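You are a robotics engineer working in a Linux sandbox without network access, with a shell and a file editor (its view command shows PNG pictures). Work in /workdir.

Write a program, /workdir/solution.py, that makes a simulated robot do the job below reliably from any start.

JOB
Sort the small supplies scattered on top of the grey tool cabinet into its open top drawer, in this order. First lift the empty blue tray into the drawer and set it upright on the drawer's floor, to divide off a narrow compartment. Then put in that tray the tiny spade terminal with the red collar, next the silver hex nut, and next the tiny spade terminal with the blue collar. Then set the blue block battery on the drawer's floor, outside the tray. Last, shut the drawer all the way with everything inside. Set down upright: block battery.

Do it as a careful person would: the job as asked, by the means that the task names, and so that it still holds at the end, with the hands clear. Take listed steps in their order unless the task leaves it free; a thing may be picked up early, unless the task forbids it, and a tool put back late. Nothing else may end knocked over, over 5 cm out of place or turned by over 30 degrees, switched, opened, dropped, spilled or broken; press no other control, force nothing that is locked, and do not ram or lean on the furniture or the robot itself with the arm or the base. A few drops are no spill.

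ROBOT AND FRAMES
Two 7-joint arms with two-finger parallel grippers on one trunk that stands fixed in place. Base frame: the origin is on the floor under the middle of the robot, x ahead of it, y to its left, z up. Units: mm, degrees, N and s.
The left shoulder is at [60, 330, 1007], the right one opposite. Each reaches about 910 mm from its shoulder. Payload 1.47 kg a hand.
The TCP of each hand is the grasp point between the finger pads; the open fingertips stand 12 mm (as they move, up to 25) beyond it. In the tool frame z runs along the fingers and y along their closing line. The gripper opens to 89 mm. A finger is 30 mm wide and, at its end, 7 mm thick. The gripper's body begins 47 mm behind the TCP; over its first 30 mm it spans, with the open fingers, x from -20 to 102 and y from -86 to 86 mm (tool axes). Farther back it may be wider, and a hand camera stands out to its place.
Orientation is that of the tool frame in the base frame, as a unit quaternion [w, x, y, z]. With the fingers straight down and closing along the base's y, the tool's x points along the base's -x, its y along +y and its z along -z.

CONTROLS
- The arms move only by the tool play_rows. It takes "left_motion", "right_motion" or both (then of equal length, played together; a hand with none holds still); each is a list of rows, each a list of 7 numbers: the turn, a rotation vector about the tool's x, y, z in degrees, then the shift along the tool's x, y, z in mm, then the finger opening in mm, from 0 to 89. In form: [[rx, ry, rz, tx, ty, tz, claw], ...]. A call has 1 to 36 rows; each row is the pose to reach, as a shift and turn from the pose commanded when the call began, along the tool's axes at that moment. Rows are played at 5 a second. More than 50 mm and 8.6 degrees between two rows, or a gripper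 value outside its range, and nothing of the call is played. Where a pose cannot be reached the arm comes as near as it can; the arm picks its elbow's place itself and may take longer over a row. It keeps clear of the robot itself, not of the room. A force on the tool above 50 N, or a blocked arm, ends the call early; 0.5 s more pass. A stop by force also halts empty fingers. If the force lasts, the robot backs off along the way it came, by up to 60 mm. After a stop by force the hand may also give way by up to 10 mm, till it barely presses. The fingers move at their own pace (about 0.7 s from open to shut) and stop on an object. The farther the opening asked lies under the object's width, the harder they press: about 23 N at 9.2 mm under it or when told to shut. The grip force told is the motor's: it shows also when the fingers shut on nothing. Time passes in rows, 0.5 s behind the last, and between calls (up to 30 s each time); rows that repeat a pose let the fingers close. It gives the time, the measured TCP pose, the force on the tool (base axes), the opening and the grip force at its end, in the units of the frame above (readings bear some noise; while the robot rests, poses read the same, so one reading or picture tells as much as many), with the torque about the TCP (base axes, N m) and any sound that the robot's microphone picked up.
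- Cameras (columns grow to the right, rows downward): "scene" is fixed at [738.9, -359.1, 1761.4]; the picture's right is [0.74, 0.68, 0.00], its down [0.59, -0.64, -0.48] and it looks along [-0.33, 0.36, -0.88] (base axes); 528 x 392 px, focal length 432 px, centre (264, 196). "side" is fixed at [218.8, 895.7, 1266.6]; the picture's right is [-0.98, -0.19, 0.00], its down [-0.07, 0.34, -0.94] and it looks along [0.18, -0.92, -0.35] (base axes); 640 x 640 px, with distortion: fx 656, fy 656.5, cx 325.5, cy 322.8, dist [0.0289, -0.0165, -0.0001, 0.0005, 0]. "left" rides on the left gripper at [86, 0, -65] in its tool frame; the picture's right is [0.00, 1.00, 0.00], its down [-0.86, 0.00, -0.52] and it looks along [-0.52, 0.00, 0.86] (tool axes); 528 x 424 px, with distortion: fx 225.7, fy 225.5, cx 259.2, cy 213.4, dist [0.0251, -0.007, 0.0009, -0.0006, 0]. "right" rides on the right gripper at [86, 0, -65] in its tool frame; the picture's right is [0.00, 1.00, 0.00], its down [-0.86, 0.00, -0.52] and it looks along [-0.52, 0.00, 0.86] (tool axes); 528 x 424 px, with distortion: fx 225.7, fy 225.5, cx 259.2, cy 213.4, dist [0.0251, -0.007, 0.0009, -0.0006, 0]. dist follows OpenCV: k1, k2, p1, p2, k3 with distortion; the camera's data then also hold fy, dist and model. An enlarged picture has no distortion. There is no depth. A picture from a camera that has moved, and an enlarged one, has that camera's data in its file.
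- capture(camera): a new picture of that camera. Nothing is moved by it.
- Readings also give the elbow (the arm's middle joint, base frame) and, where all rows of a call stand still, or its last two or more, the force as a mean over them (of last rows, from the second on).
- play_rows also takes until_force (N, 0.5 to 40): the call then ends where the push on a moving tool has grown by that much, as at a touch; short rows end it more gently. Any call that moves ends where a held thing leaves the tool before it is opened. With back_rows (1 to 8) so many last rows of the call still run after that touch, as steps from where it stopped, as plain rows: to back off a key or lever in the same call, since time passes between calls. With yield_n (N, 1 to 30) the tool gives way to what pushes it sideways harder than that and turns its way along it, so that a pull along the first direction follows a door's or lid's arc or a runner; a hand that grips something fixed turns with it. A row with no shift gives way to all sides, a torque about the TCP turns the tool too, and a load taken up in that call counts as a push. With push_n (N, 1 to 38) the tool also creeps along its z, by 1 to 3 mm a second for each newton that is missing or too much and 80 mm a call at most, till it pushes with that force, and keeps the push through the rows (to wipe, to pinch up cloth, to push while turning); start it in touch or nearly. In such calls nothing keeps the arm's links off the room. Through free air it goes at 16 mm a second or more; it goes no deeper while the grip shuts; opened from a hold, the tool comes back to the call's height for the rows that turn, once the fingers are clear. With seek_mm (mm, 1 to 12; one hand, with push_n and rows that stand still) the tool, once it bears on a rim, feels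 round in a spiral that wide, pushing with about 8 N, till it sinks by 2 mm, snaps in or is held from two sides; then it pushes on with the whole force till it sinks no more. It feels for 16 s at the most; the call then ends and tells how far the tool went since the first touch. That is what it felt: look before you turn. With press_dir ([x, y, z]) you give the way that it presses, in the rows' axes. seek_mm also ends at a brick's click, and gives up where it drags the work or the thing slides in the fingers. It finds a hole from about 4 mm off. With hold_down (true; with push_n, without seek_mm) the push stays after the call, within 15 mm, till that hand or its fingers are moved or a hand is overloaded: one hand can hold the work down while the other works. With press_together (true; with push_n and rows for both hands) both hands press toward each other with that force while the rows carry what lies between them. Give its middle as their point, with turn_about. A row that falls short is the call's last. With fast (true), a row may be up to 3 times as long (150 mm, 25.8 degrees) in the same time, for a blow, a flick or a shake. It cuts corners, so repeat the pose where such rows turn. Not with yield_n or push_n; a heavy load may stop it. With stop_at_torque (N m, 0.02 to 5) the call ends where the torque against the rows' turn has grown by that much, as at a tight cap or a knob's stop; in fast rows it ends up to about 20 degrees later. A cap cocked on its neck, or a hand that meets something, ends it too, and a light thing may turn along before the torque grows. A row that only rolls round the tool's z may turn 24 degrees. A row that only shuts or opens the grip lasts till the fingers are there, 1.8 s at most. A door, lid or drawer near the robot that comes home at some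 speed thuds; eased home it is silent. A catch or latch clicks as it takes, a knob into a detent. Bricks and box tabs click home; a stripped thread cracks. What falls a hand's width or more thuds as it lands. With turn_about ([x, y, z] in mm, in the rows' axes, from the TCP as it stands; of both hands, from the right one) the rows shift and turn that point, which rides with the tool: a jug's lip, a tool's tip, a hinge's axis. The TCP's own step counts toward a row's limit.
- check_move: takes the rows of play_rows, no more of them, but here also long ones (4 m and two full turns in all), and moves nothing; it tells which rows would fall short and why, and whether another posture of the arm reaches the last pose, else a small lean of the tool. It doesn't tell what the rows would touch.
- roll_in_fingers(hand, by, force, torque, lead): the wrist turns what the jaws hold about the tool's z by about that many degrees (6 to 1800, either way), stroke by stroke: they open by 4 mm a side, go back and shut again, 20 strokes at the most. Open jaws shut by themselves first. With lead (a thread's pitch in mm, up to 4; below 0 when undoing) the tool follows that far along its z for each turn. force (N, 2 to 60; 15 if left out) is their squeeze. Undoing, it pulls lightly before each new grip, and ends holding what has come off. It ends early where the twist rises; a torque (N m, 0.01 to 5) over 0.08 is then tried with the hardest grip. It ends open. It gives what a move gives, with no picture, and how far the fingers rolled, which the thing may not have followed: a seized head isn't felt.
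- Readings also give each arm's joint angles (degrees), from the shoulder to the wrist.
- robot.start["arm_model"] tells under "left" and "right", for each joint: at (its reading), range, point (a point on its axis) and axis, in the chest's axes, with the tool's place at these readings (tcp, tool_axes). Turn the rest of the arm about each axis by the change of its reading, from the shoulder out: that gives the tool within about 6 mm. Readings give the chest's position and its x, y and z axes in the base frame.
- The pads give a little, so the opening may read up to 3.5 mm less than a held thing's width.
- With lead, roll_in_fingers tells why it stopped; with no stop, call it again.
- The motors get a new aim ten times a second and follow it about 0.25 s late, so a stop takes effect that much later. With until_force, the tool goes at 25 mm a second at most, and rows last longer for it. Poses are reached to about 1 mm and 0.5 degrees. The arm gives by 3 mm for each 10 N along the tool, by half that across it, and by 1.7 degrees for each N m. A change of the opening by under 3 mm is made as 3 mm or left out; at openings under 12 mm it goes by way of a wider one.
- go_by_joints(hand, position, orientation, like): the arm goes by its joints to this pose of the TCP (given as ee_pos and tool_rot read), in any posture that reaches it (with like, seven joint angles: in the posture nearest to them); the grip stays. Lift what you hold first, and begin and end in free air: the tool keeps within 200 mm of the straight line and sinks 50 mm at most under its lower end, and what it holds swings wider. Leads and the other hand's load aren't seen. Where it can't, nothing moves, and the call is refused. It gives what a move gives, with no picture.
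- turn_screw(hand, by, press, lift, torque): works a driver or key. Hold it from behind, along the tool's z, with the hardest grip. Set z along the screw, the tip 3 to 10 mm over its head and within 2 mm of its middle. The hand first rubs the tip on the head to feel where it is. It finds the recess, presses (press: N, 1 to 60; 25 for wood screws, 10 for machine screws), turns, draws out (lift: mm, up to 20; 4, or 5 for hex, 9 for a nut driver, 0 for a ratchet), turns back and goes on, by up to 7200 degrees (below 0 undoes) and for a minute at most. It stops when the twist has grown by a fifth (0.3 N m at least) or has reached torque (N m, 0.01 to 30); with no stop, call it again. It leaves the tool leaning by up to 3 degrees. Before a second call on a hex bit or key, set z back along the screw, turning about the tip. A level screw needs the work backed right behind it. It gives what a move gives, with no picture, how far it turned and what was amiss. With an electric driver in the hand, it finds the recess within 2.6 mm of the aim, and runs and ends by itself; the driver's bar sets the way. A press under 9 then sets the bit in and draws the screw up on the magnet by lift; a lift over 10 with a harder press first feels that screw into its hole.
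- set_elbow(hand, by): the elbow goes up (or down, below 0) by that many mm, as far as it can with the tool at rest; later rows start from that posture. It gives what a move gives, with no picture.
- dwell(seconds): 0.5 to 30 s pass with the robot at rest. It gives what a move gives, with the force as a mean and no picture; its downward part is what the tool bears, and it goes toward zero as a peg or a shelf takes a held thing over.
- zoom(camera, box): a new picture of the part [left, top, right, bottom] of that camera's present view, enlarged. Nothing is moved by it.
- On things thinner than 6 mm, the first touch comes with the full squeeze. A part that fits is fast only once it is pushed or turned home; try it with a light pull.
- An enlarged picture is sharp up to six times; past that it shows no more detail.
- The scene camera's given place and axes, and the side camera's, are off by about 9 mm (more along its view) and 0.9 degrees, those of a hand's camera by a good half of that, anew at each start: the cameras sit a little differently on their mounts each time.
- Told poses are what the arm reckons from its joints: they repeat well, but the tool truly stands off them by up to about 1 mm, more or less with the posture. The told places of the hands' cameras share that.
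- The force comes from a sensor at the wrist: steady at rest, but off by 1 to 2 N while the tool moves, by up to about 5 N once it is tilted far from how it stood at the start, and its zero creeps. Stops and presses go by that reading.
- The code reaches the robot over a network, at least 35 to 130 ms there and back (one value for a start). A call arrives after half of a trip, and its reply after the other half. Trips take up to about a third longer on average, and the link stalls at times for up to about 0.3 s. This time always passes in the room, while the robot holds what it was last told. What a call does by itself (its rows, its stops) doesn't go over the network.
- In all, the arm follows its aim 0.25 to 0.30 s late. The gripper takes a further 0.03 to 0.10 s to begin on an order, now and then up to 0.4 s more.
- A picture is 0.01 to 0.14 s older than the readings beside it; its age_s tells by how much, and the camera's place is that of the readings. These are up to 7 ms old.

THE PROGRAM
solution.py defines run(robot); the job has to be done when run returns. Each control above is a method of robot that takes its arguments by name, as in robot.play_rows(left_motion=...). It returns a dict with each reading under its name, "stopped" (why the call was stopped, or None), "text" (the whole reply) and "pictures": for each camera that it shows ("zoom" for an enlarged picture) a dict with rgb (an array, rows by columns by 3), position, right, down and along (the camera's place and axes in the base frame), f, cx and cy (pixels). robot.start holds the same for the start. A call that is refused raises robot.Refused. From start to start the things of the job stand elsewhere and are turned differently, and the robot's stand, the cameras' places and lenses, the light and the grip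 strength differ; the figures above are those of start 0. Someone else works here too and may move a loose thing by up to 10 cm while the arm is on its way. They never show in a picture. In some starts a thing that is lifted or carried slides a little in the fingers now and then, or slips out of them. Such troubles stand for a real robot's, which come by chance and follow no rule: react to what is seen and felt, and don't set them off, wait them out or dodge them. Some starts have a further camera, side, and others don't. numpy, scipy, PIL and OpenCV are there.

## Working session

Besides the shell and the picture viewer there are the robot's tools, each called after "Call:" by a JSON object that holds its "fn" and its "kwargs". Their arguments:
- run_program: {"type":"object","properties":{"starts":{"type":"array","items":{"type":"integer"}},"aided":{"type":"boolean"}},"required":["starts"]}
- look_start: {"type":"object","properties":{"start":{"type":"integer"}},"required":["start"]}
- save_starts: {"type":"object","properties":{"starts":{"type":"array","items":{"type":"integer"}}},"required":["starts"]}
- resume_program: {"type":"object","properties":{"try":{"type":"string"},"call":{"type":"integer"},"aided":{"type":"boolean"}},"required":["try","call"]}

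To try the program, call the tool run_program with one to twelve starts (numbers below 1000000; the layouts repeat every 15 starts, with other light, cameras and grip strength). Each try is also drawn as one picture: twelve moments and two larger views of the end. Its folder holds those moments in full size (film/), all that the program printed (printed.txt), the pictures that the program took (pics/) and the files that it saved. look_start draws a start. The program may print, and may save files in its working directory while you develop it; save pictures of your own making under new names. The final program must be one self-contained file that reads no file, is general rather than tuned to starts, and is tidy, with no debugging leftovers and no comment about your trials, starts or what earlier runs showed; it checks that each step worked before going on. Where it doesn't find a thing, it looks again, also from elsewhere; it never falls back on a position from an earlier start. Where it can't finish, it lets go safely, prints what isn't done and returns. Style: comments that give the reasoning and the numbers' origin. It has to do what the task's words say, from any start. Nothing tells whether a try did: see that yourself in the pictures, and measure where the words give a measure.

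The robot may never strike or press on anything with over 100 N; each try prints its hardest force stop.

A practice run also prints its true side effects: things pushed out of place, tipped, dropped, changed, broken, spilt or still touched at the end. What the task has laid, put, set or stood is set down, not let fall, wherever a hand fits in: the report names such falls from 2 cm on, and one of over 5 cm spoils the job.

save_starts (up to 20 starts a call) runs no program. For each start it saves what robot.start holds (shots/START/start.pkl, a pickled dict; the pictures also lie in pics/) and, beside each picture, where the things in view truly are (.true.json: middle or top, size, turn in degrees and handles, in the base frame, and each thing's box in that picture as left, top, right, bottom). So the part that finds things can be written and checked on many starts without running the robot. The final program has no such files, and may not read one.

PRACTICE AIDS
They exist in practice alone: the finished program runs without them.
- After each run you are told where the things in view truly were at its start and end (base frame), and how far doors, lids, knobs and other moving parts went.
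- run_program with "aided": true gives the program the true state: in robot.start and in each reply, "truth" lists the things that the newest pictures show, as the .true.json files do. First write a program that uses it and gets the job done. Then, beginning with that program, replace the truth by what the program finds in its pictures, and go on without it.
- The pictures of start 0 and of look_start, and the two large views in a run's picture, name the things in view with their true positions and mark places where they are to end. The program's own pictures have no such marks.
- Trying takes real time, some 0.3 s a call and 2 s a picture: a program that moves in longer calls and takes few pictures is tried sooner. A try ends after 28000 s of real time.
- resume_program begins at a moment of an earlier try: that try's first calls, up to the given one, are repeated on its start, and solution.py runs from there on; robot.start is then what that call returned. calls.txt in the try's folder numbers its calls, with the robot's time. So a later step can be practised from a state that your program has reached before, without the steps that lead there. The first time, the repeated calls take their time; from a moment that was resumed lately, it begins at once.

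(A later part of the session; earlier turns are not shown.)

```bash
cd /workdir && wc -l src/*.py && cat src/p1_geom.py src/p2_view.py
```

```text
   80 src/p1_geom.py
  204 src/p2_view.py
  129 src/p3_find.py
  163 src/p4_things.py
  235 src/p5_arm.py
  430 src/p6_job.py
 1241 total
from dataclasses import dataclass, field, replace
from functools import lru_cache
from itertools import product

import cv2
import numpy as np
from scipy.optimize import least_squares
from scipy.spatial.transform import Rotation

# ---------------------------------------------------------------------------
# Sizes in mm.  Those of the furniture and the things were taken by touch and
# from enlarged pictures; where anything stands is found anew in every run.
# ---------------------------------------------------------------------------
TOP = 960.0             # the mat on top of the cabinet
RIM_TOP = 970.0         # the rim round the mat
RIM_WIDTH = 8.0
CABINET_WIDTH = 680.0
CABINET_DEPTH = 460.0
FLOOR = 799.0           # the drawer's floor
DRAWER_WIDTH = 600.0    # inside
PANEL_TOP = 930.6       # the drawer's front panel
PANEL_THICK = 16.0
LINER = 4.0             # the drawer's own front wall, behind the panel
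HANDLE_OUT = 32.0       # how far the pull stands before the panel
TRAY = np.array([130.0, 90.0, 22.0])
TRAY_WALL = 3.0
TRAY_FLOOR = 3.0
BATTERY = np.array([26.0, 17.5, 45.0])   # the case, without its 3 mm snaps

# The robot, from its description and its arm model.
SIDE = {"left": 1, "right": -1}
CAMERA = np.array([86.0, 0.0, -65.0])    # hand camera in the tool frame
CAMERA_LEAN = 31.0      # the tool leaning so much makes that camera look straight down
WRIST = (76.0, 247.0)   # the wrist joint lies this far beside and behind the TCP
UPPER_ARM, FOREARM = 297.7, 351.2
# Fingertips beyond the TCP against the opening, felt on the mat.
TIP_BY_OPENING = ([0, 15, 25, 40, 60, 89], [24.6, 25.4, 25.2, 24.3, 21.3, 12.6])
UP = np.array([0.0, 0.0, 1.0])


def turn(axis, degrees):
    return Rotation.from_euler(axis, degrees, degrees=True).as_matrix()


def heading(degrees):
    """Level unit vector in that direction."""
    return turn("z", degrees)[:, 0]


def wrap(degrees, period=360.0):
    return (degrees + period / 2) % period - period / 2


def tip_length(opening):
    return float(np.interp(opening, *TIP_BY_OPENING))


def hand_boxes(opening):
    """The hand as boxes (low corner, high corner) in the tool frame, read off
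    its outline in enlarged side pictures.  The first two are the finger ends."""
    half, tip = opening / 2, tip_length(opening)
    knuckle = float(np.interp(opening, [0, 20, 89], [56, 61, 86]))
    sided = [((-15, half, tip - 9), (15, half + 7, tip)),
             ((-15, half, tip - 40), (15, half + 13, tip - 9)),
             ((-15, half, tip - 52), (15, half + 20, tip - 40)),
             ((-12, half, tip - 62), (12, (half + 20 + knuckle) / 2, tip - 52)),
             ((-12, half, -95), (12, knuckle, tip - 62))]
    boxes = []
    for low, high in sided:
        boxes += [(low, high), ((low[0], -high[1], low[2]), (high[0], -low[1], high[2]))]
    boxes += [((-24, -51, -75), (24, 51, -47)),      # body
              ((-38, -51, -190), (38, 56, -75)),     # body and flange
              ((-54, -20, -123), (-28, 20, -84)),    # box on the hand's back
              ((38, -14, -130), (108, 14, -66))]     # camera and its stalk
    return np.array(boxes, float)


def corners(low, high):
    return np.array([[x, y, z] for x in (low[0], high[0])
                     for y in (low[1], high[1]) for z in (low[2], high[2])], float)


# ---------------------------------------------------------------------------
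# Pictures
# ---------------------------------------------------------------------------
class Grid:
    """A level patch of the world as an image: rows along x, columns along y."""

    def __init__(self, x0, x1, y0, y1, cell):
        self.origin, self.cell = np.array([x0, y0], float), cell
        self.shape = int(round((x1 - x0) / cell)) + 1, int(round((y1 - y0) / cell)) + 1
        self.xy = self.world(*np.indices(self.shape))

    @classmethod
    def around(cls, point, half, cell):
        return cls(point[0] - half, point[0] + half, point[1] - half, point[1] + half, cell)

    def world(self, row, col):
        return self.origin + self.cell * np.stack([row, col], -1)

    def points(self, z):
        return np.dstack([self.xy, np.full(self.shape, z)])


@dataclass
class Camera:
    """What is learnt about a hand camera: its error on the mount (turn in degrees and
    shift in mm, camera axes) and the gains that take out its colour cast."""
    mount: np.ndarray = field(default_factory=lambda: np.zeros(6))
    gains: np.ndarray = field(default_factory=lambda: np.ones(3))


class View:
    """A hand camera's picture, taken with the fingers at that opening."""

    def __init__(self, picture, camera, opening):
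        self.rgb = np.ascontiguousarray(picture["rgb"], np.uint8)
        self.told_axes = np.column_stack([picture[k] for k in ("right", "down", "along")])
        self.told_place = np.array(picture["position"], float)
        self.focal = np.array([picture["f"], picture.get("fy", picture["f"])], float)
        self.centre = np.array([picture["cx"], picture["cy"]], float)
        self.dist = np.array(picture.get("dist", np.zeros(5)), float)
        self.camera, self.mount, self.opening = camera, camera.mount, opening

    @property
    def axes(self):
        return self.told_axes @ Rotation.from_rotvec(self.mount[:3], degrees=True).as_matrix()

    @property
    def place(self):
        return self.told_place + self.told_axes @ self.mount[3:]

    def _warp(self, xy):
        k1, k2, p1, p2, k3 = self.dist
        x, y = xy[..., 0], xy[..., 1]
        r2 = x * x + y * y
        gain = 1 + r2 * (k1 + r2 * (k2 + r2 * k3))
        return np.stack([x * gain + 2 * p1 * x * y + p2 * (r2 + 2 * x * x),
                         y * gain + p1 * (r2 + 2 * y * y) + 2 * p2 * x * y], -1)

    def _pixel(self, local):
        # The lens model holds only in the field of view, so what lies outside is held off.
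        flat = np.clip(local[..., :2] / np.maximum(local[..., 2:], 1e-3), -1.5, 1.5)
        return self._warp(flat) * self.focal + self.centre

    def pixel(self, points):
        return self._pixel((np.asarray(points, float) - self.place) @ self.axes)

    def at_height(self, pixels, z):
        """Where the rays of these pixels meet the level plane at z."""
        seen = (np.asarray(pixels, float) - self.centre) / self.focal
        flat = seen
        for _ in range(4):
            flat = flat + seen - self._warp(flat)
        ray = np.concatenate([flat, np.ones_like(flat[..., :1])], -1) @ self.axes.T
        return self.place + ray * (z - self.place[2]) / ray[..., 2:]

    def tool_pixel(self, points):
        """Pixels of points that are given in the tool frame."""
        s, c = np.sin(np.radians(CAMERA_LEAN)), np.cos(np.radians(CAMERA_LEAN))
        told = (np.asarray(points, float) - CAMERA) @ np.array([[0, -c, -s], [1, 0, 0], [0, -s, c]])
        return self._pixel(Rotation.from_rotvec(self.mount[:3], degrees=True)
                           .apply(told - self.mount[3:], inverse=True))

    def unhidden(self):
        """The pixels that the hand itself does not cover."""
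        free = np.ones(self.rgb.shape[:2], np.uint8)
        # An unmeasured mount may be 5 mm off, a measured one about 1.5.
        pad = 1.5 if self.mount.any() else 5.0
        for low, high in hand_boxes(self.opening)[:11]:
            outline = self.tool_pixel(corners(low - pad, high + pad)).astype(np.int32)
            cv2.fillConvexPoly(free, cv2.convexHull(outline), 0)
        return free

    def sample(self, image, points):
        """The image's values at these world points (a 2-D array of them), and which are in sight."""
        u, v = np.moveaxis(self.pixel(points).astype(np.float32), -1, 0).copy()
        free = self.unhidden()
        free[[0, -1]] = free[:, [0, -1]] = 0
        return (cv2.remap(image, u, v, cv2.INTER_LINEAR, borderMode=cv2.BORDER_REPLICATE),
                cv2.remap(free, u, v, cv2.INTER_NEAREST) > 0)

    def plan(self, grid, z):
        """The picture laid onto the level plane at z."""
        return self.sample((self.rgb * self.camera.gains).astype(np.float32), grid.points(z))


def blur(image, sigma):
    return cv2.GaussianBlur(image, (0, 0), sigma)


def blur_within(image, mask, sigma):
    weight = mask.astype(np.float32)
    return blur(image * weight, sigma) / np.maximum(blur(weight, sigma), 1e-3)


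def disc(radius):
    return cv2.getStructuringElement(cv2.MORPH_ELLIPSE, (2 * int(radius) + 1,) * 2)


def morph(mask, operation, radius):
    return cv2.morphologyEx(mask.astype(np.uint8), operation, disc(radius)) > 0


def blobs(mask):
    """Each connected part of a mask, as (rows, columns)."""
    count, labels, stats, _ = cv2.connectedComponentsWithStats(mask.astype(np.uint8))
    for k in range(1, count):
        left, top, width, height, _ = stats[k]
        rows, cols = np.nonzero(labels[top:top + height, left:left + width] == k)
        yield rows + top, cols + left


def mat_grain(view, grid):
    """The mat's cloudy pattern in plan, and where the view shows bare mat."""
    rgb, seen = view.plan(grid, TOP)
    rgb = blur(rgb, 1.0)
    light = np.log(rgb.mean(2) + 8)
    level = cv2.medianBlur(np.clip(light * 40, 0, 255).astype(np.uint8), 41) / 40
    tint = (rgb[..., 2] - rgb[..., 0]) / (rgb.mean(2) + 20)
    slope = np.hypot(cv2.Sobel(light, cv2.CV_32F, 1, 0), cv2.Sobel(light, cv2.CV_32F, 0, 1)) / 8
    # Whatever stands on the mat has sharper edges or more colour than the pattern.
    bare = (seen & (slope < 0.05) & (np.abs(light - level) < 0.35)
            & (np.abs(tint - np.median(tint[seen])) < 0.15))
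    bare = morph(bare, cv2.MORPH_ERODE, 4)
    grain = (blur_within(light, bare, 1.3) - blur_within(light, bare, 7)) * bare
    return grain.astype(np.float32), bare


def match_grain(first, second, grid, reach):
    """World points at which two plans show the same patch of mat."""
    (grain_a, bare_a), (grain_b, bare_b) = first, second
    half, pairs = 20, []
    for row in range(half + reach, grid.shape[0] - half - reach, 16):
        for col in range(half + reach, grid.shape[1] - half - reach, 16):
            patch = np.s_[row - half:row + half + 1, col - half:col + half + 1]
            if min(bare_a[patch].mean(), bare_b[patch].mean()) < 0.85:
                continue
            window = grain_b[row - half - reach:row + half + reach + 1,
                             col - half - reach:col + half + reach + 1]
            score = cv2.matchTemplate(window, grain_a[patch], cv2.TM_CCOEFF_NORMED)
            r, c = np.unravel_index(score.argmax(), score.shape)
            if score[r, c] > 0.55 and 0 < r < 2 * reach and 0 < c < 2 * reach:
                pairs.append([grid.world(row, col),
                              grid.world(row + r - reach + vertex(score[r - 1:r + 2, c]),
                                         col + c - reach + vertex(score[r, c - 1:c + 2]))])
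    return np.array(pairs).reshape(-1, 2, 2)


def vertex(three):
    """Offset of a parabola's peak from the middle one of three samples."""
    bend = three[0] - 2 * three[1] + three[2]
    return 0.5 * (three[0] - three[2]) / bend if bend < 0 else 0.0


def calibrate(views):
    """Measure a hand camera's mount error from views with different wrist turns:
    only with the right mount do they agree on where each patch of the mat lies.
    Returns the number of patches that agree within 1 mm."""
    mount = views[0].mount
    grid = Grid.around(np.mean([view.place for view in views], axis=0), 270, 1.0)
    spread = np.array([0.6] * 3 + [4.0] * 3)    # the stated size of the error
    for reach in (22, 6):
        plans = [mat_grain(view, grid) for view in views]
        links = []
        for i in range(len(views)):
            for j in range(i):
                pairs = match_grain(plans[i], plans[j], grid, reach)
                pairs = np.dstack([pairs, np.full(pairs.shape[:2], TOP)])
                links.append((views[i], views[i].pixel(pairs[:, 0]),
                              views[j], views[j].pixel(pairs[:, 1])))

        def misses(guess):
            mount[:] = guess
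            gaps = [a.at_height(pa, TOP) - b.at_height(pb, TOP) for a, pa, b, pb in links]
            return np.concatenate([np.vstack(gaps)[:, :2].ravel(), guess / spread])

        for scale in (4.0, 1.5, 0.7):
            mount[:] = least_squares(misses, mount.copy(), loss="cauchy", f_scale=scale).x
    # The mat is grey, which gives the colour cast.
    grey = np.median(np.vstack([view.plan(grid, TOP)[0][bare]
                                for view, (_, bare) in zip(views, plans)]), axis=0) + 1
    views[0].camera.gains *= grey.mean() / grey
    return int((np.hypot(*misses(mount.copy())[:-6].reshape(-1, 2).T) < 1.0).sum())
```

```bash
cd /workdir && cat src/p3_find.py src/p4_things.py
```

```text
# ---------------------------------------------------------------------------
# The cabinet
# ---------------------------------------------------------------------------
class Cabinet:
    """Its frame: origin in the middle of the top's front edge, u into it, v to the left."""

    def __init__(self, origin, yaw):
        self.origin, self.yaw = np.array(origin, float), yaw
        self.panel = 0.0    # u of the inner face of the drawer's front panel

    def world(self, u, v, z=None):
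        xy = self.origin + np.stack(np.broadcast_arrays(u, v), -1) @ turn("z", self.yaw)[:2, :2].T
        return xy if z is None else np.concatenate([xy, np.full_like(xy[..., :1], z)], -1)

    def local(self, xy):
        uv = (np.asarray(xy, float)[..., :2] - self.origin) @ turn("z", self.yaw)[:2, :2]
        return uv[..., 0], uv[..., 1]

    def on_mat(self, xy, margin=0.0):
        u, v = self.local(xy)
        inset = RIM_WIDTH + margin
        return (u > inset) & (u < CABINET_DEPTH - inset) & (np.abs(v) < CABINET_WIDTH / 2 - inset)

    def in_drawer(self, xy, margin=0.0, beyond=0.0):
        """Over the drawer's floor, as far as it is open (and `beyond` that, under the top)."""
        u, v = self.local(xy)
        return ((u > self.panel + LINER + margin) & (u < beyond - margin)
                & (np.abs(v) < DRAWER_WIDTH / 2 - margin))


def edge_profile(views, cabinet, z, u, v, axis):
    """How much lighter it gets toward rising u (axis 0) or v (axis 1), on average
    along the other direction.  Steps are capped, so only a long edge counts."""
    points = cabinet.world(*np.meshgrid(u, v, indexing="ij"), z)
    total, count = 0.0, 0.0
    for view in views:
        light, seen = view.sample(np.log(view.rgb.mean(2, dtype=np.float32) + 8), points)
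        step = np.roll(light, -2, axis) - np.roll(light, 2, axis)
        seen = np.roll(seen, -2, axis) & np.roll(seen, 2, axis)
        total = total + (np.tanh(step) * seen).sum(1 - axis)
        count = count + seen.sum(1 - axis)
    profile = total / np.maximum(count, 30)
    profile[:2] = profile[-2:] = 0
    return profile


def find_cabinet(views):
    """The pale rim frames the dark mat: find the place and turn of that frame."""
    inner_width, inner_depth = (int(size - 2 * RIM_WIDTH) for size in (CABINET_WIDTH, CABINET_DEPTH))
    middle = np.mean([view.place[:2] for view in views], axis=0)
    half_height = (TOP + RIM_TOP) / 2
    u, v = np.arange(-380.0, 460.0), np.arange(-520.0, 520.0)
    found = []
    for yaw in np.arange(-8.0, 8.1, 1.0):
        frame = Cabinet(middle, yaw)
        along = edge_profile(views, frame, half_height, u, np.arange(-220.0, 220.0, 8), 0)
        across = edge_profile(views, frame, half_height, np.arange(-140.0, 200.0, 8), v, 1)
        front = along[inner_depth:] - along[:-inner_depth]
        right = across[inner_width:] - across[:-inner_width]
        found.append((front.max() + right.max(), yaw,
                      frame.world(u[front.argmax()] - RIM_WIDTH, v[right.argmax()] + inner_width / 2)))
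    strength, yaw, origin = max(found, key=lambda item: item[0])
    return Cabinet(origin, yaw) if strength > 0.6 else None


def refine_front(views, cabinet):
    """From over the drawer the rim's upper inner edge stands sharp against the mat."""
    u, places = np.arange(-4.0, 22.0, 0.5), []
    for side in (-1, 1):
        profile = -edge_profile(views, cabinet, RIM_TOP, u, side * np.arange(60.0, 280.0, 4), 0)
        peak = profile > 0.6 * profile.max()
        places.append(np.average(u[peak], weights=profile[peak]) - RIM_WIDTH)
    cabinet.origin = cabinet.world(np.mean(places), 0.0)
    cabinet.yaw += np.degrees(np.arctan2(places[0] - places[1], 340.0))


def find_panel(views, cabinet):
    """u of the drawer panel's inner face.  Going inward, the bright pull begins
    and, a known way on, the pale panel gives way to the black inside."""
    u, v = np.arange(-420.0, 30.0), np.arange(-200.0, 200.0, 4)
    pull = edge_profile(views, cabinet, PANEL_TOP - 2.5, u, v, 0)
    inside = -edge_profile(views, cabinet, PANEL_TOP, u, v, 0)
    span = int(HANDLE_OUT + PANEL_THICK)
    both = pull[:-span] + inside[span:]
    return u[both.argmax()] + span if both.max() > 0.5 else None


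def sharp_things(view, grid, z, region, slope):
    """In plan, what stands out from a plain grey ground by a sharp edge or by colour."""
    rgb, seen = view.plan(grid, z)
    seen = morph(seen & region, cv2.MORPH_ERODE, 3 / grid.cell)
    if not seen.any():
        return seen, seen
    rgb = blur(rgb, 1.0 / grid.cell)
    light = np.log(rgb.mean(2) + 12)
    edge = np.hypot(cv2.Sobel(light, cv2.CV_32F, 1, 0), cv2.Sobel(light, cv2.CV_32F, 0, 1)) / 8
    colour = np.ptp(rgb, axis=2) / (rgb.mean(2) + 25)
    return seen & ((edge > slope * grid.cell) | (colour > 0.3)), seen


def drawer_clutter(views, cabinet, grid):
    """The cells of the grid that things in the drawer cover."""
    floor = Grid(*np.ravel([(c.min(), c.max()) for c in np.moveaxis(grid.xy, -1, 0)]), 1.0)
    outlines = []
    for view in views:
        # The view reaches under the top only as far as the front rail lets it.
        u = cabinet.local(view.place)[0]
        beyond = min(-u * (z - FLOOR) / (view.place[2] - z) for z in (PANEL_TOP, RIM_TOP))
        marks, seen = sharp_things(view, floor, FLOOR, cabinet.in_drawer(floor.xy, 3, beyond), 0.06)
        filled = np.zeros(floor.shape, np.uint8)
        for rows, cols in blobs(morph(marks, cv2.MORPH_CLOSE, 4)):
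            if max(np.ptp(rows), np.ptp(cols)) > 22:    # smaller marks are stains
                cv2.fillConvexPoly(filled, cv2.convexHull(np.column_stack([cols, rows])), 1)
        outlines.append((view, filled, seen.astype(np.uint8)))
    covered = np.zeros(grid.shape, bool)
    for height in (8.0, 28.0):
        # A place is taken if it lies inside an outline in every view that sees it.
        votes, voters = 0, 0
        for view, filled, seen in outlines:
            eye = view.place
            behind = eye[:2] + (grid.xy - eye[:2]) * (eye[2] - FLOOR) / (eye[2] - FLOOR - height)
            rows, cols = np.moveaxis((behind - floor.origin).astype(np.float32), -1, 0).copy()
            sees = cv2.remap(seen, cols, rows, cv2.INTER_NEAREST)
            voters = voters + sees
            votes = votes + sees * cv2.remap(filled, cols, rows, cv2.INTER_NEAREST)
        covered |= (votes == voters) & (votes > 0)
    return covered


# ---------------------------------------------------------------------------
# The things
# ---------------------------------------------------------------------------
@dataclass
class Thing:
    xy: np.ndarray
    z: float                # the surface it rests on
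    yaw: float              # long side; nut: a flat's line; terminal: from collar to blade
    score: float = 0.0      # higher is surer
    size: np.ndarray = None  # tray and battery: length, width and height as it lies


DIRECTIONS = np.array([heading(angle)[:2] for angle in np.arange(0, 360, 7.5)])
BATTERY_LYING = (BATTERY[[2, 0, 1]], BATTERY[[2, 1, 0]])


def redness(rgb):
    other = rgb[..., 1:].max(-1)
    return (rgb[..., 0] - other) / (rgb[..., 0] + other + 20)


def blueness(rgb):
    return (rgb[..., 2] - rgb[..., 0]) / (rgb[..., 2] + rgb[..., 0] + 20)


def ground_level(image, grid, width=30.0):
    """The plain ground under things much smaller than that width."""
    step = max(1, int(round(1 / grid.cell)))
    coarse = np.clip(image[::step, ::step], 0, 255).astype(np.uint8)
    level = cv2.medianBlur(coarse, int(width / (step * grid.cell)) | 1)
    return cv2.resize(level, image.shape[1::-1]).astype(np.float32)


def fit_box(eye, outline, cut, z, size, radius):
    """Fit a round-cornered box that stands at height z to its outline in plan.  Both are
    compared by how far they reach in each direction; points marked `cut` lie at the
    edge of sight and don't count."""
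    reach = outline @ DIRECTIONS.T
    usable = reach.max(0) > np.max(reach[cut], axis=0, initial=-np.inf) + 0.5
    if usable.mean() < 0.5:
        return None
    directions, reach = DIRECTIONS[usable], reach.max(0)[usable]
    gain = (eye[2] - z) / (eye[2] - z - size[2])    # the top is nearer to the eye
    eye_reach = directions @ eye[:2]

    def misses(pose):
        sides = np.abs(directions @ turn("z", pose[2])[:2, :2]) @ (size[:2] / 2 - radius)
        foot = directions @ pose[:2] + sides + radius
        return np.maximum(foot, eye_reach + gain * (foot - eye_reach)) + pose[3] - reach

    # The fourth unknown is the millimetre or so that blur adds to or takes from the outline.
    best = min((least_squares(misses, [*outline.mean(0), yaw, 0.0], loss="cauchy", f_scale=1.0,
                              bounds=([-np.inf] * 3 + [-1.5], [np.inf] * 3 + [1.5]))
                for yaw in (0, 45, 90, 135)), key=lambda fit: fit.cost)
    misfit = np.percentile(np.abs(best.fun), 75)
    return Thing(best.x[:2], z, wrap(best.x[2], 180), usable.mean() - misfit, size)


def find_boxes(kind, view, grid, z, region):
    """The tray or the battery: blue patches of the right area that a box of its size fits."""
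    rgb, seen = view.plan(grid, z)
    blue = morph((blueness(blur(rgb, 0.5 / grid.cell)) > 0.17) & seen, cv2.MORPH_CLOSE, 2 / grid.cell)
    inner = morph(np.pad(seen, 1), cv2.MORPH_ERODE, 2 / grid.cell)[1:-1, 1:-1]
    if kind == "tray":
        shapes, radius, areas, worst = [TRAY], 11.0, (4000, 25000), 2.5
    else:
        shapes, radius, areas, worst = [BATTERY, *BATTERY_LYING], 2.5, (220, 3500), 2.0
    found = []
    for rows, cols in blobs(blue):
        if not areas[0] < len(rows) * grid.cell ** 2 < areas[1]:
            continue
        patch = np.zeros(grid.shape, np.uint8)
        patch[rows, cols] = 1
        cols, rows = np.vstack(cv2.findContours(patch, cv2.RETR_EXTERNAL, cv2.CHAIN_APPROX_NONE)[0])[:, 0].T
        fits = [fit_box(view.place, grid.world(rows, cols), ~inner[rows, cols], z, size, radius)
                for size in shapes]
        fit = max(filter(None, fits), key=lambda thing: thing.score, default=None)
        if fit and fit.score > 1 - worst and region(fit.xy):
            found.append(fit)
    return found


def find_terminals(kind, view, grid, z, region):
    """A coloured collar, about 11 x 5 mm, with the pale blade on one end of it."""
    rgb, seen = view.plan(grid, z + 2.5)
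    rgb = blur(rgb, 0.3 / grid.cell)
    ground = ground_level(rgb, grid)
    if kind == "red terminal":
        colour = redness(rgb)
    else:
        colour = blueness(rgb) - np.maximum(blueness(ground) - 0.05, 0)
    pale = np.log((rgb.min(2) + 10) / (ground.min(2) + 10))
    inner = morph(seen, cv2.MORPH_ERODE, 2 / grid.cell)
    found = []
    for rows, cols in blobs(morph((colour > 0.13) & seen, cv2.MORPH_CLOSE, 1 / grid.cell)):
        points = grid.world(rows, cols)
        collar = points.mean(0)
        if not (12 < len(rows) * grid.cell ** 2 < 150 and np.ptp(points, axis=0).max() < 20
                and inner[rows, cols].all() and region(collar)):
            continue
        # The blade's middle lies 11 mm from the collar's, on the collar's long axis.
        axis = np.linalg.svd(points - collar, full_matrices=False)[2][0]
        offsets = grid.xy - collar
        blades = []
        for way in (axis, -axis):
            near = seen & (np.linalg.norm(offsets - 11 * way, axis=2) < 7)
            weights = np.clip(pale[near] - 0.25, 0, 0.5) * 2
            blades.append((weights.sum() * grid.cell ** 2, weights @ offsets[near] + 1e-3 * way))
        metal, way = max(blades, key=lambda blade: blade[0])
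        way = way / np.linalg.norm(way) if metal > 8 else axis * np.sign(way @ axis)
        found.append(Thing(collar + 5.5 * way, z, np.degrees(np.arctan2(way[1], way[0])),
                           np.percentile(colour[rows, cols], 80) + min(metal / 40, 1) / 2))
    return found


def find_nuts(view, grid, z, region):
    """A pale ring (10 mm across the flats, 5 mm bore) with plain ground all round it."""
    rgb, seen = view.plan(grid, z + 5)
    light = np.log(blur(rgb[..., 0], 0.3 / grid.cell) + 10)     # red: blue ground is dark in it
    angles = np.arange(0, 360, 7.5)

    def circle(image, radius, every):
        """The image at that distance from each cell, for each direction."""
        return np.array([cv2.warpAffine(image, np.array([[1, 0, way[1]], [0, 1, way[0]]]), grid.shape[::-1],
                                        flags=cv2.INTER_LINEAR | cv2.WARP_INVERSE_MAP,
                                        borderMode=cv2.BORDER_REPLICATE)
                         for way in DIRECTIONS[::every] * radius / grid.cell])

    ring, outside = circle(light, 3.9, 4), circle(light, 9.0, 4)
    # A low quantile over the directions: a blade or a letter is pale only on some sides.
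    stands_out = np.sort(ring - outside, axis=0)[2]
    hollow = np.sort(ring, axis=0)[2:].mean(0) - blur(light, 0.6 / grid.cell)
    score = np.minimum(stands_out, 3 * hollow + 0.05)
    score *= morph(seen, cv2.MORPH_ERODE, 8 / grid.cell)
    # The battery's snaps are rings too, but on blue that the ground further out lacks.
    blue = blueness(rgb)
    score[blur(blue, 5 / grid.cell) - ground_level(100 + 100 * blue, grid, 60) / 100 + 1 > 0.08] = 0
    found = []
    peaks = (score > 0.12) & (score == cv2.dilate(score, disc(6 / grid.cell)))
    for row, col in zip(*np.nonzero(peaks)):
        # The score has a flat top, so its middle is taken.
        near = (np.linalg.norm(grid.xy - grid.xy[row, col], axis=2) < 2.5) & (score > 0.5 * score[row, col])
        xy = grid.xy[near].mean(0)
        if region(xy):
            # Just outside the flats only the six corners are pale.
            rows, cols = ((xy + 5.3 * DIRECTIONS - grid.origin) / grid.cell).astype(np.float32).T.copy()
            rim = cv2.remap(light, cols[None], rows[None], cv2.INTER_LINEAR)[0]
            corner = np.degrees(np.angle(rim @ np.exp(6j * np.radians(angles)))) / 6
            found.append(Thing(xy, z, corner, float(score[row, col])))
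    return found


def find(kind, view, grid, z, region):
    """Every likely sighting of that thing on the surface at z, where region(xy) holds."""
    if kind in ("tray", "battery"):
        found = find_boxes(kind, view, grid, z, region)
    elif kind == "nut":
        found = find_nuts(view, grid, z, region)
    else:
        found = find_terminals(kind, view, grid, z, region)
    return sorted(found, key=lambda thing: -thing.score)
```

```bash
cd /workdir && cat src/p5_arm.py
```

```text
# ---------------------------------------------------------------------------
# Arms
# ---------------------------------------------------------------------------
class Mishap(Exception):
    """A step didn't go as planned; it can be tried again."""


class GiveUp(Exception):
    """The job can't be finished."""


FINGERS_DOWN = np.diag([1.0, -1.0, -1.0])


@dataclass
class Pose:
    """The TCP with the fingers down and the camera's side (tool x) toward `yaw`, then
    tilted about the tool's x (roll) and y (pitch; above 0 the camera's side rises).
    yaw is not wrapped: it tells which way round the wrist has to turn."""
    position: np.ndarray
    yaw: float
    pitch: float = 0.0
    roll: float = 0.0

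    @classmethod
    def of(cls, position, axes):
        """From a rotation matrix; yaw comes out within 180 degrees of 0."""
        normal = np.cross(-UP, axes[:, 2])
        sine = np.linalg.norm(normal)
        lean = Rotation.from_rotvec(normal * np.arctan2(sine, -axes[2, 2]) / max(sine, 1e-9))
        plumb = lean.as_matrix().T @ axes
        roll, pitch, _ = Rotation.from_matrix(plumb.T @ axes).as_rotvec(degrees=True)
        return cls(np.array(position, float), np.degrees(np.arctan2(plumb[1, 0], plumb[0, 0])), pitch, roll)

    @classmethod
    def putting(cls, tool_point, world_point, yaw, pitch=0.0, roll=0.0):
        """The pose that brings a point of the tool frame to a point of the world."""
        pose = cls(np.zeros(3), yaw, pitch, roll)
        return pose.moved(world_point - pose.axes @ tool_point)

    @property
    def axes(self):
        tilt = Rotation.from_rotvec([self.roll, self.pitch, 0], degrees=True).as_matrix()
        return turn("z", self.yaw) @ FINGERS_DOWN @ tilt

    def moved(self, shift):
        return replace(self, position=self.position + shift)

    def at_height(self, z):
        return self.moved((z - self.position[2]) * UP)

    def world(self, tool_points):
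        return self.position + tool_points @ self.axes.T

    def toward(self, other, share):
        return Pose(*(a + share * (b - a) for a, b in zip(vars(self).values(), vars(other).values())))


class Arm:
    def __init__(self, robot, name):
        self.robot, self.name, self.camera = robot, name, Camera()
        self.readings = robot.start
        self.opening = min(89.0, self.width)    # as commanded
        self.shoulder = np.add(robot.start["chest position"], robot.start["arm_model"][name]["point"][0])

    @property
    def width(self):
        return self.readings[self.name + "_grip_width"]

    @property
    def pose(self):
        w, *xyz = self.readings[self.name + "_tool_rot"]
        pose = Pose.of(self.readings[self.name + "_ee_pos"], Rotation.from_quat([*xyz, w]).as_matrix())
        # Joint 7 reads about 0 when the camera's side points away from the shoulder.
        by_joint = self.azimuth(pose.position) + SIDE[self.name] * self.readings[self.name + "_joint angles"][6]
        return replace(pose, yaw=by_joint + wrap(pose.yaw - by_joint))

    def azimuth(self, point):
        return np.degrees(np.arctan2(point[1] - self.shoulder[1], point[0] - self.shoulder[0]))

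    def unwound(self, pose):
        outward = self.azimuth(pose.position)
        return replace(pose, yaw=outward + wrap(pose.yaw - outward))

    def wrist(self, pose):
        """The wrist joint from the shoulder, and how far joint 7 stands from its middle."""
        x, y, z = pose.axes.T
        span = pose.position - WRIST[1] * z - self.shoulder
        outward = heading(self.azimuth(self.shoulder + span))
        ahead = np.array([outward @ x, outward @ y])
        ahead /= np.linalg.norm(ahead)
        return span - WRIST[0] * (ahead[0] * x + ahead[1] * y), abs(np.degrees(np.arctan2(ahead[1], ahead[0])))

    def overreach(self, pose):
        """By how much the wrist is too far off: 14 mm short of a straight arm is the limit."""
        return np.linalg.norm(self.wrist(pose)[0]) - (UPPER_ARM + FOREARM - 14)

    def can_take(self, pose):
        wrist, twist = self.wrist(pose)
        # At joint 7's end (175 degrees) the arm would swing its elbow down onto the furniture.
        if self.overreach(pose) > 0 or twist > 145:
            return False
        span = np.linalg.norm(wrist)
        spread = np.arccos(min((UPPER_ARM ** 2 + span ** 2 - FOREARM ** 2) / (2 * UPPER_ARM * span), 1))
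        elbow_ahead = UPPER_ARM * np.cos(np.arcsin(wrist[2] / span) + spread)
        if self.name == "right":
            # A wall stands close on the right: a folded arm's elbow, or a wrist held outward, meets it.
            return elbow_ahead > -55 and wrist[1] > -25
        return elbow_ahead > -190

    def drawn_in(self, pose):
        """The pose, moved toward the shoulder as far as is needed to reach it."""
        inward = -heading(self.azimuth(pose.position))
        for _ in range(40):
            if self.overreach(pose) <= 0:
                break
            pose = pose.moved(4 * inward)
        return pose

    def _play(self, poses, **options):
        """Play poses as rows, in as many calls as they need.  Returns why it stopped, or None."""
        while poses:
            start, rows = self.pose, []
            for pose in poses[:36]:
                if rows and abs(pose.yaw - start.yaw) > 150:    # a row's turn has to stay under 180
                    break
                rows.append([*Rotation.from_matrix(start.axes.T @ pose.axes).as_rotvec(degrees=True),
                             *((pose.position - start.position) @ start.axes), self.opening])
            self.readings = self.robot.play_rows(**{self.name + "_motion": np.array(rows).tolist()}, **options)
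            if self.readings["stopped"]:
                return self.readings["stopped"]
            poses = poses[len(rows):]
        return None

    def _path(self, goals, speed):
        """Straight legs that each start and end slowly, so no corner is cut."""
        poses, start = [], self.pose
        for goal in goals:
            swing = abs(goal.yaw - start.yaw) + np.hypot(goal.pitch - start.pitch, goal.roll - start.roll)
            # Five rows a second, each of 8.6 degrees at most.
            rows = max(np.linalg.norm(goal.position - start.position) / (speed / 5), swing / 7.8)
            count = int(np.ceil(rows)) + 2
            paces = np.minimum(np.minimum(np.arange(1, count + 1), np.arange(count, 0, -1)), 3)
            poses += [start.toward(goal, share) for share in np.cumsum(paces) / paces.sum()]
            start = goal
        return poses

    def move(self, *goals, speed=220.0, opening=None):
        """Go through free air."""
        if opening is not None:
            self.opening = float(opening)
        stopped = self._play(self._path(goals, speed))
        miss = np.linalg.norm(self.pose.position - goals[-1].position)
        if stopped or miss > 12:
            raise Mishap(stopped or f"the {self.name} hand fell short by {miss:.0f} mm")

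    def feel(self, goal, force, speed=25.0):
        """Go toward the goal till something pushes back that hard.  True if it did."""
        start = self.pose
        count = max(1, int(np.ceil(np.linalg.norm(goal.position - start.position) / (speed / 5))))
        stopped = self._play([start.toward(goal, (k + 1) / count) for k in range(count)], until_force=force)
        if stopped and "as much as was asked" not in stopped:
            raise Mishap(stopped)
        return bool(stopped)

    def grip(self, opening):
        self.opening = float(opening)
        stopped = self._play([self.pose] * 3)
        if stopped:
            raise Mishap(stopped)

    def look(self):
        reply = self.robot.capture(camera=self.name)
        return View(reply["pictures"][self.name], self.camera, self.width)

    def look_closely(self, view, point, radius):
        """An enlarged picture of that much round a point of the present view."""
        height, width = view.rgb.shape[:2]
        spots = view.pixel(point + corners([-radius, -radius, 0], [radius, radius, 0]))
        # Past six times, enlarging shows no more.
        half = np.minimum(max(np.ptp(spots, axis=0).max() / 2, width / 12), [width / 2, height / 2])
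        middle = np.clip((spots.min(0) + spots.max(0)) / 2, half, [width, height] - half)
        box = np.round([*(middle - half), *(middle + half)]).astype(int).tolist()
        reply = self.robot.zoom(camera=self.name, box=box)
        return View(reply["pictures"]["zoom"], self.camera, self.width)


# ---------------------------------------------------------------------------
# Room to move
# ---------------------------------------------------------------------------
def edge_points(low, high, spacing):
    ends = corners(low, high)
    return np.vstack([np.linspace(a, b, 2 + int(np.abs(b - a).sum() / spacing))
                      for k, a in enumerate(ends) for b in ends[:k] if np.count_nonzero(a - b) == 1])


@lru_cache(maxsize=None)
def hand_points(opening):
    """Points on the hand's edges, and how much air each should have under it."""
    parts = [edge_points(low, high, 3 if k < 4 else 6) for k, (low, high) in enumerate(hand_boxes(opening))]
    air = np.concatenate([np.full(len(part), 0.0 if k < 2 else 4.0) for k, part in enumerate(parts)])
    return np.vstack(parts), air


class Relief:
    """Heights over a grid.  The hand comes from above, so all below a height counts as solid."""

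    def __init__(self, grid, heights):
        self.grid, self.levels = grid, np.unique(heights)
        maps = []
        for level in self.levels:
            solid = (heights >= level).astype(np.uint8)
            outside, inside = (np.minimum(cv2.distanceTransform(mask, cv2.DIST_L2, 5), 99)
                               for mask in (1 - solid, solid))
            maps.append((outside - inside + solid - 0.5) * grid.cell)
        self.maps = np.array(maps + [np.full(grid.shape, 99.0)])

    def room(self, points, air=0.0):
        """The least level distance from these points to anything that reaches higher than they do."""
        cells = np.round((points[:, :2] - self.grid.origin) / self.grid.cell).astype(int)
        rows, cols = np.clip(cells, 0, np.array(self.grid.shape) - 1).T
        return float(self.maps[np.searchsorted(self.levels, points[:, 2] - air, "right"), rows, cols].min())

    def hand_room(self, pose, opening):
        points, air = hand_points(round(opening))
        return self.room(pose.world(points), air)


def footprint(thing, xy, margin=0.0):
    """Which of these points lie under the thing, grown by the margin."""
    size = thing.size if thing.size is not None else (22.0, 12.0)
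    local = (xy - thing.xy) @ turn("z", thing.yaw)[:2, :2]
    return (np.abs(local) < np.array(size[:2]) / 2 + margin).all(-1)
```

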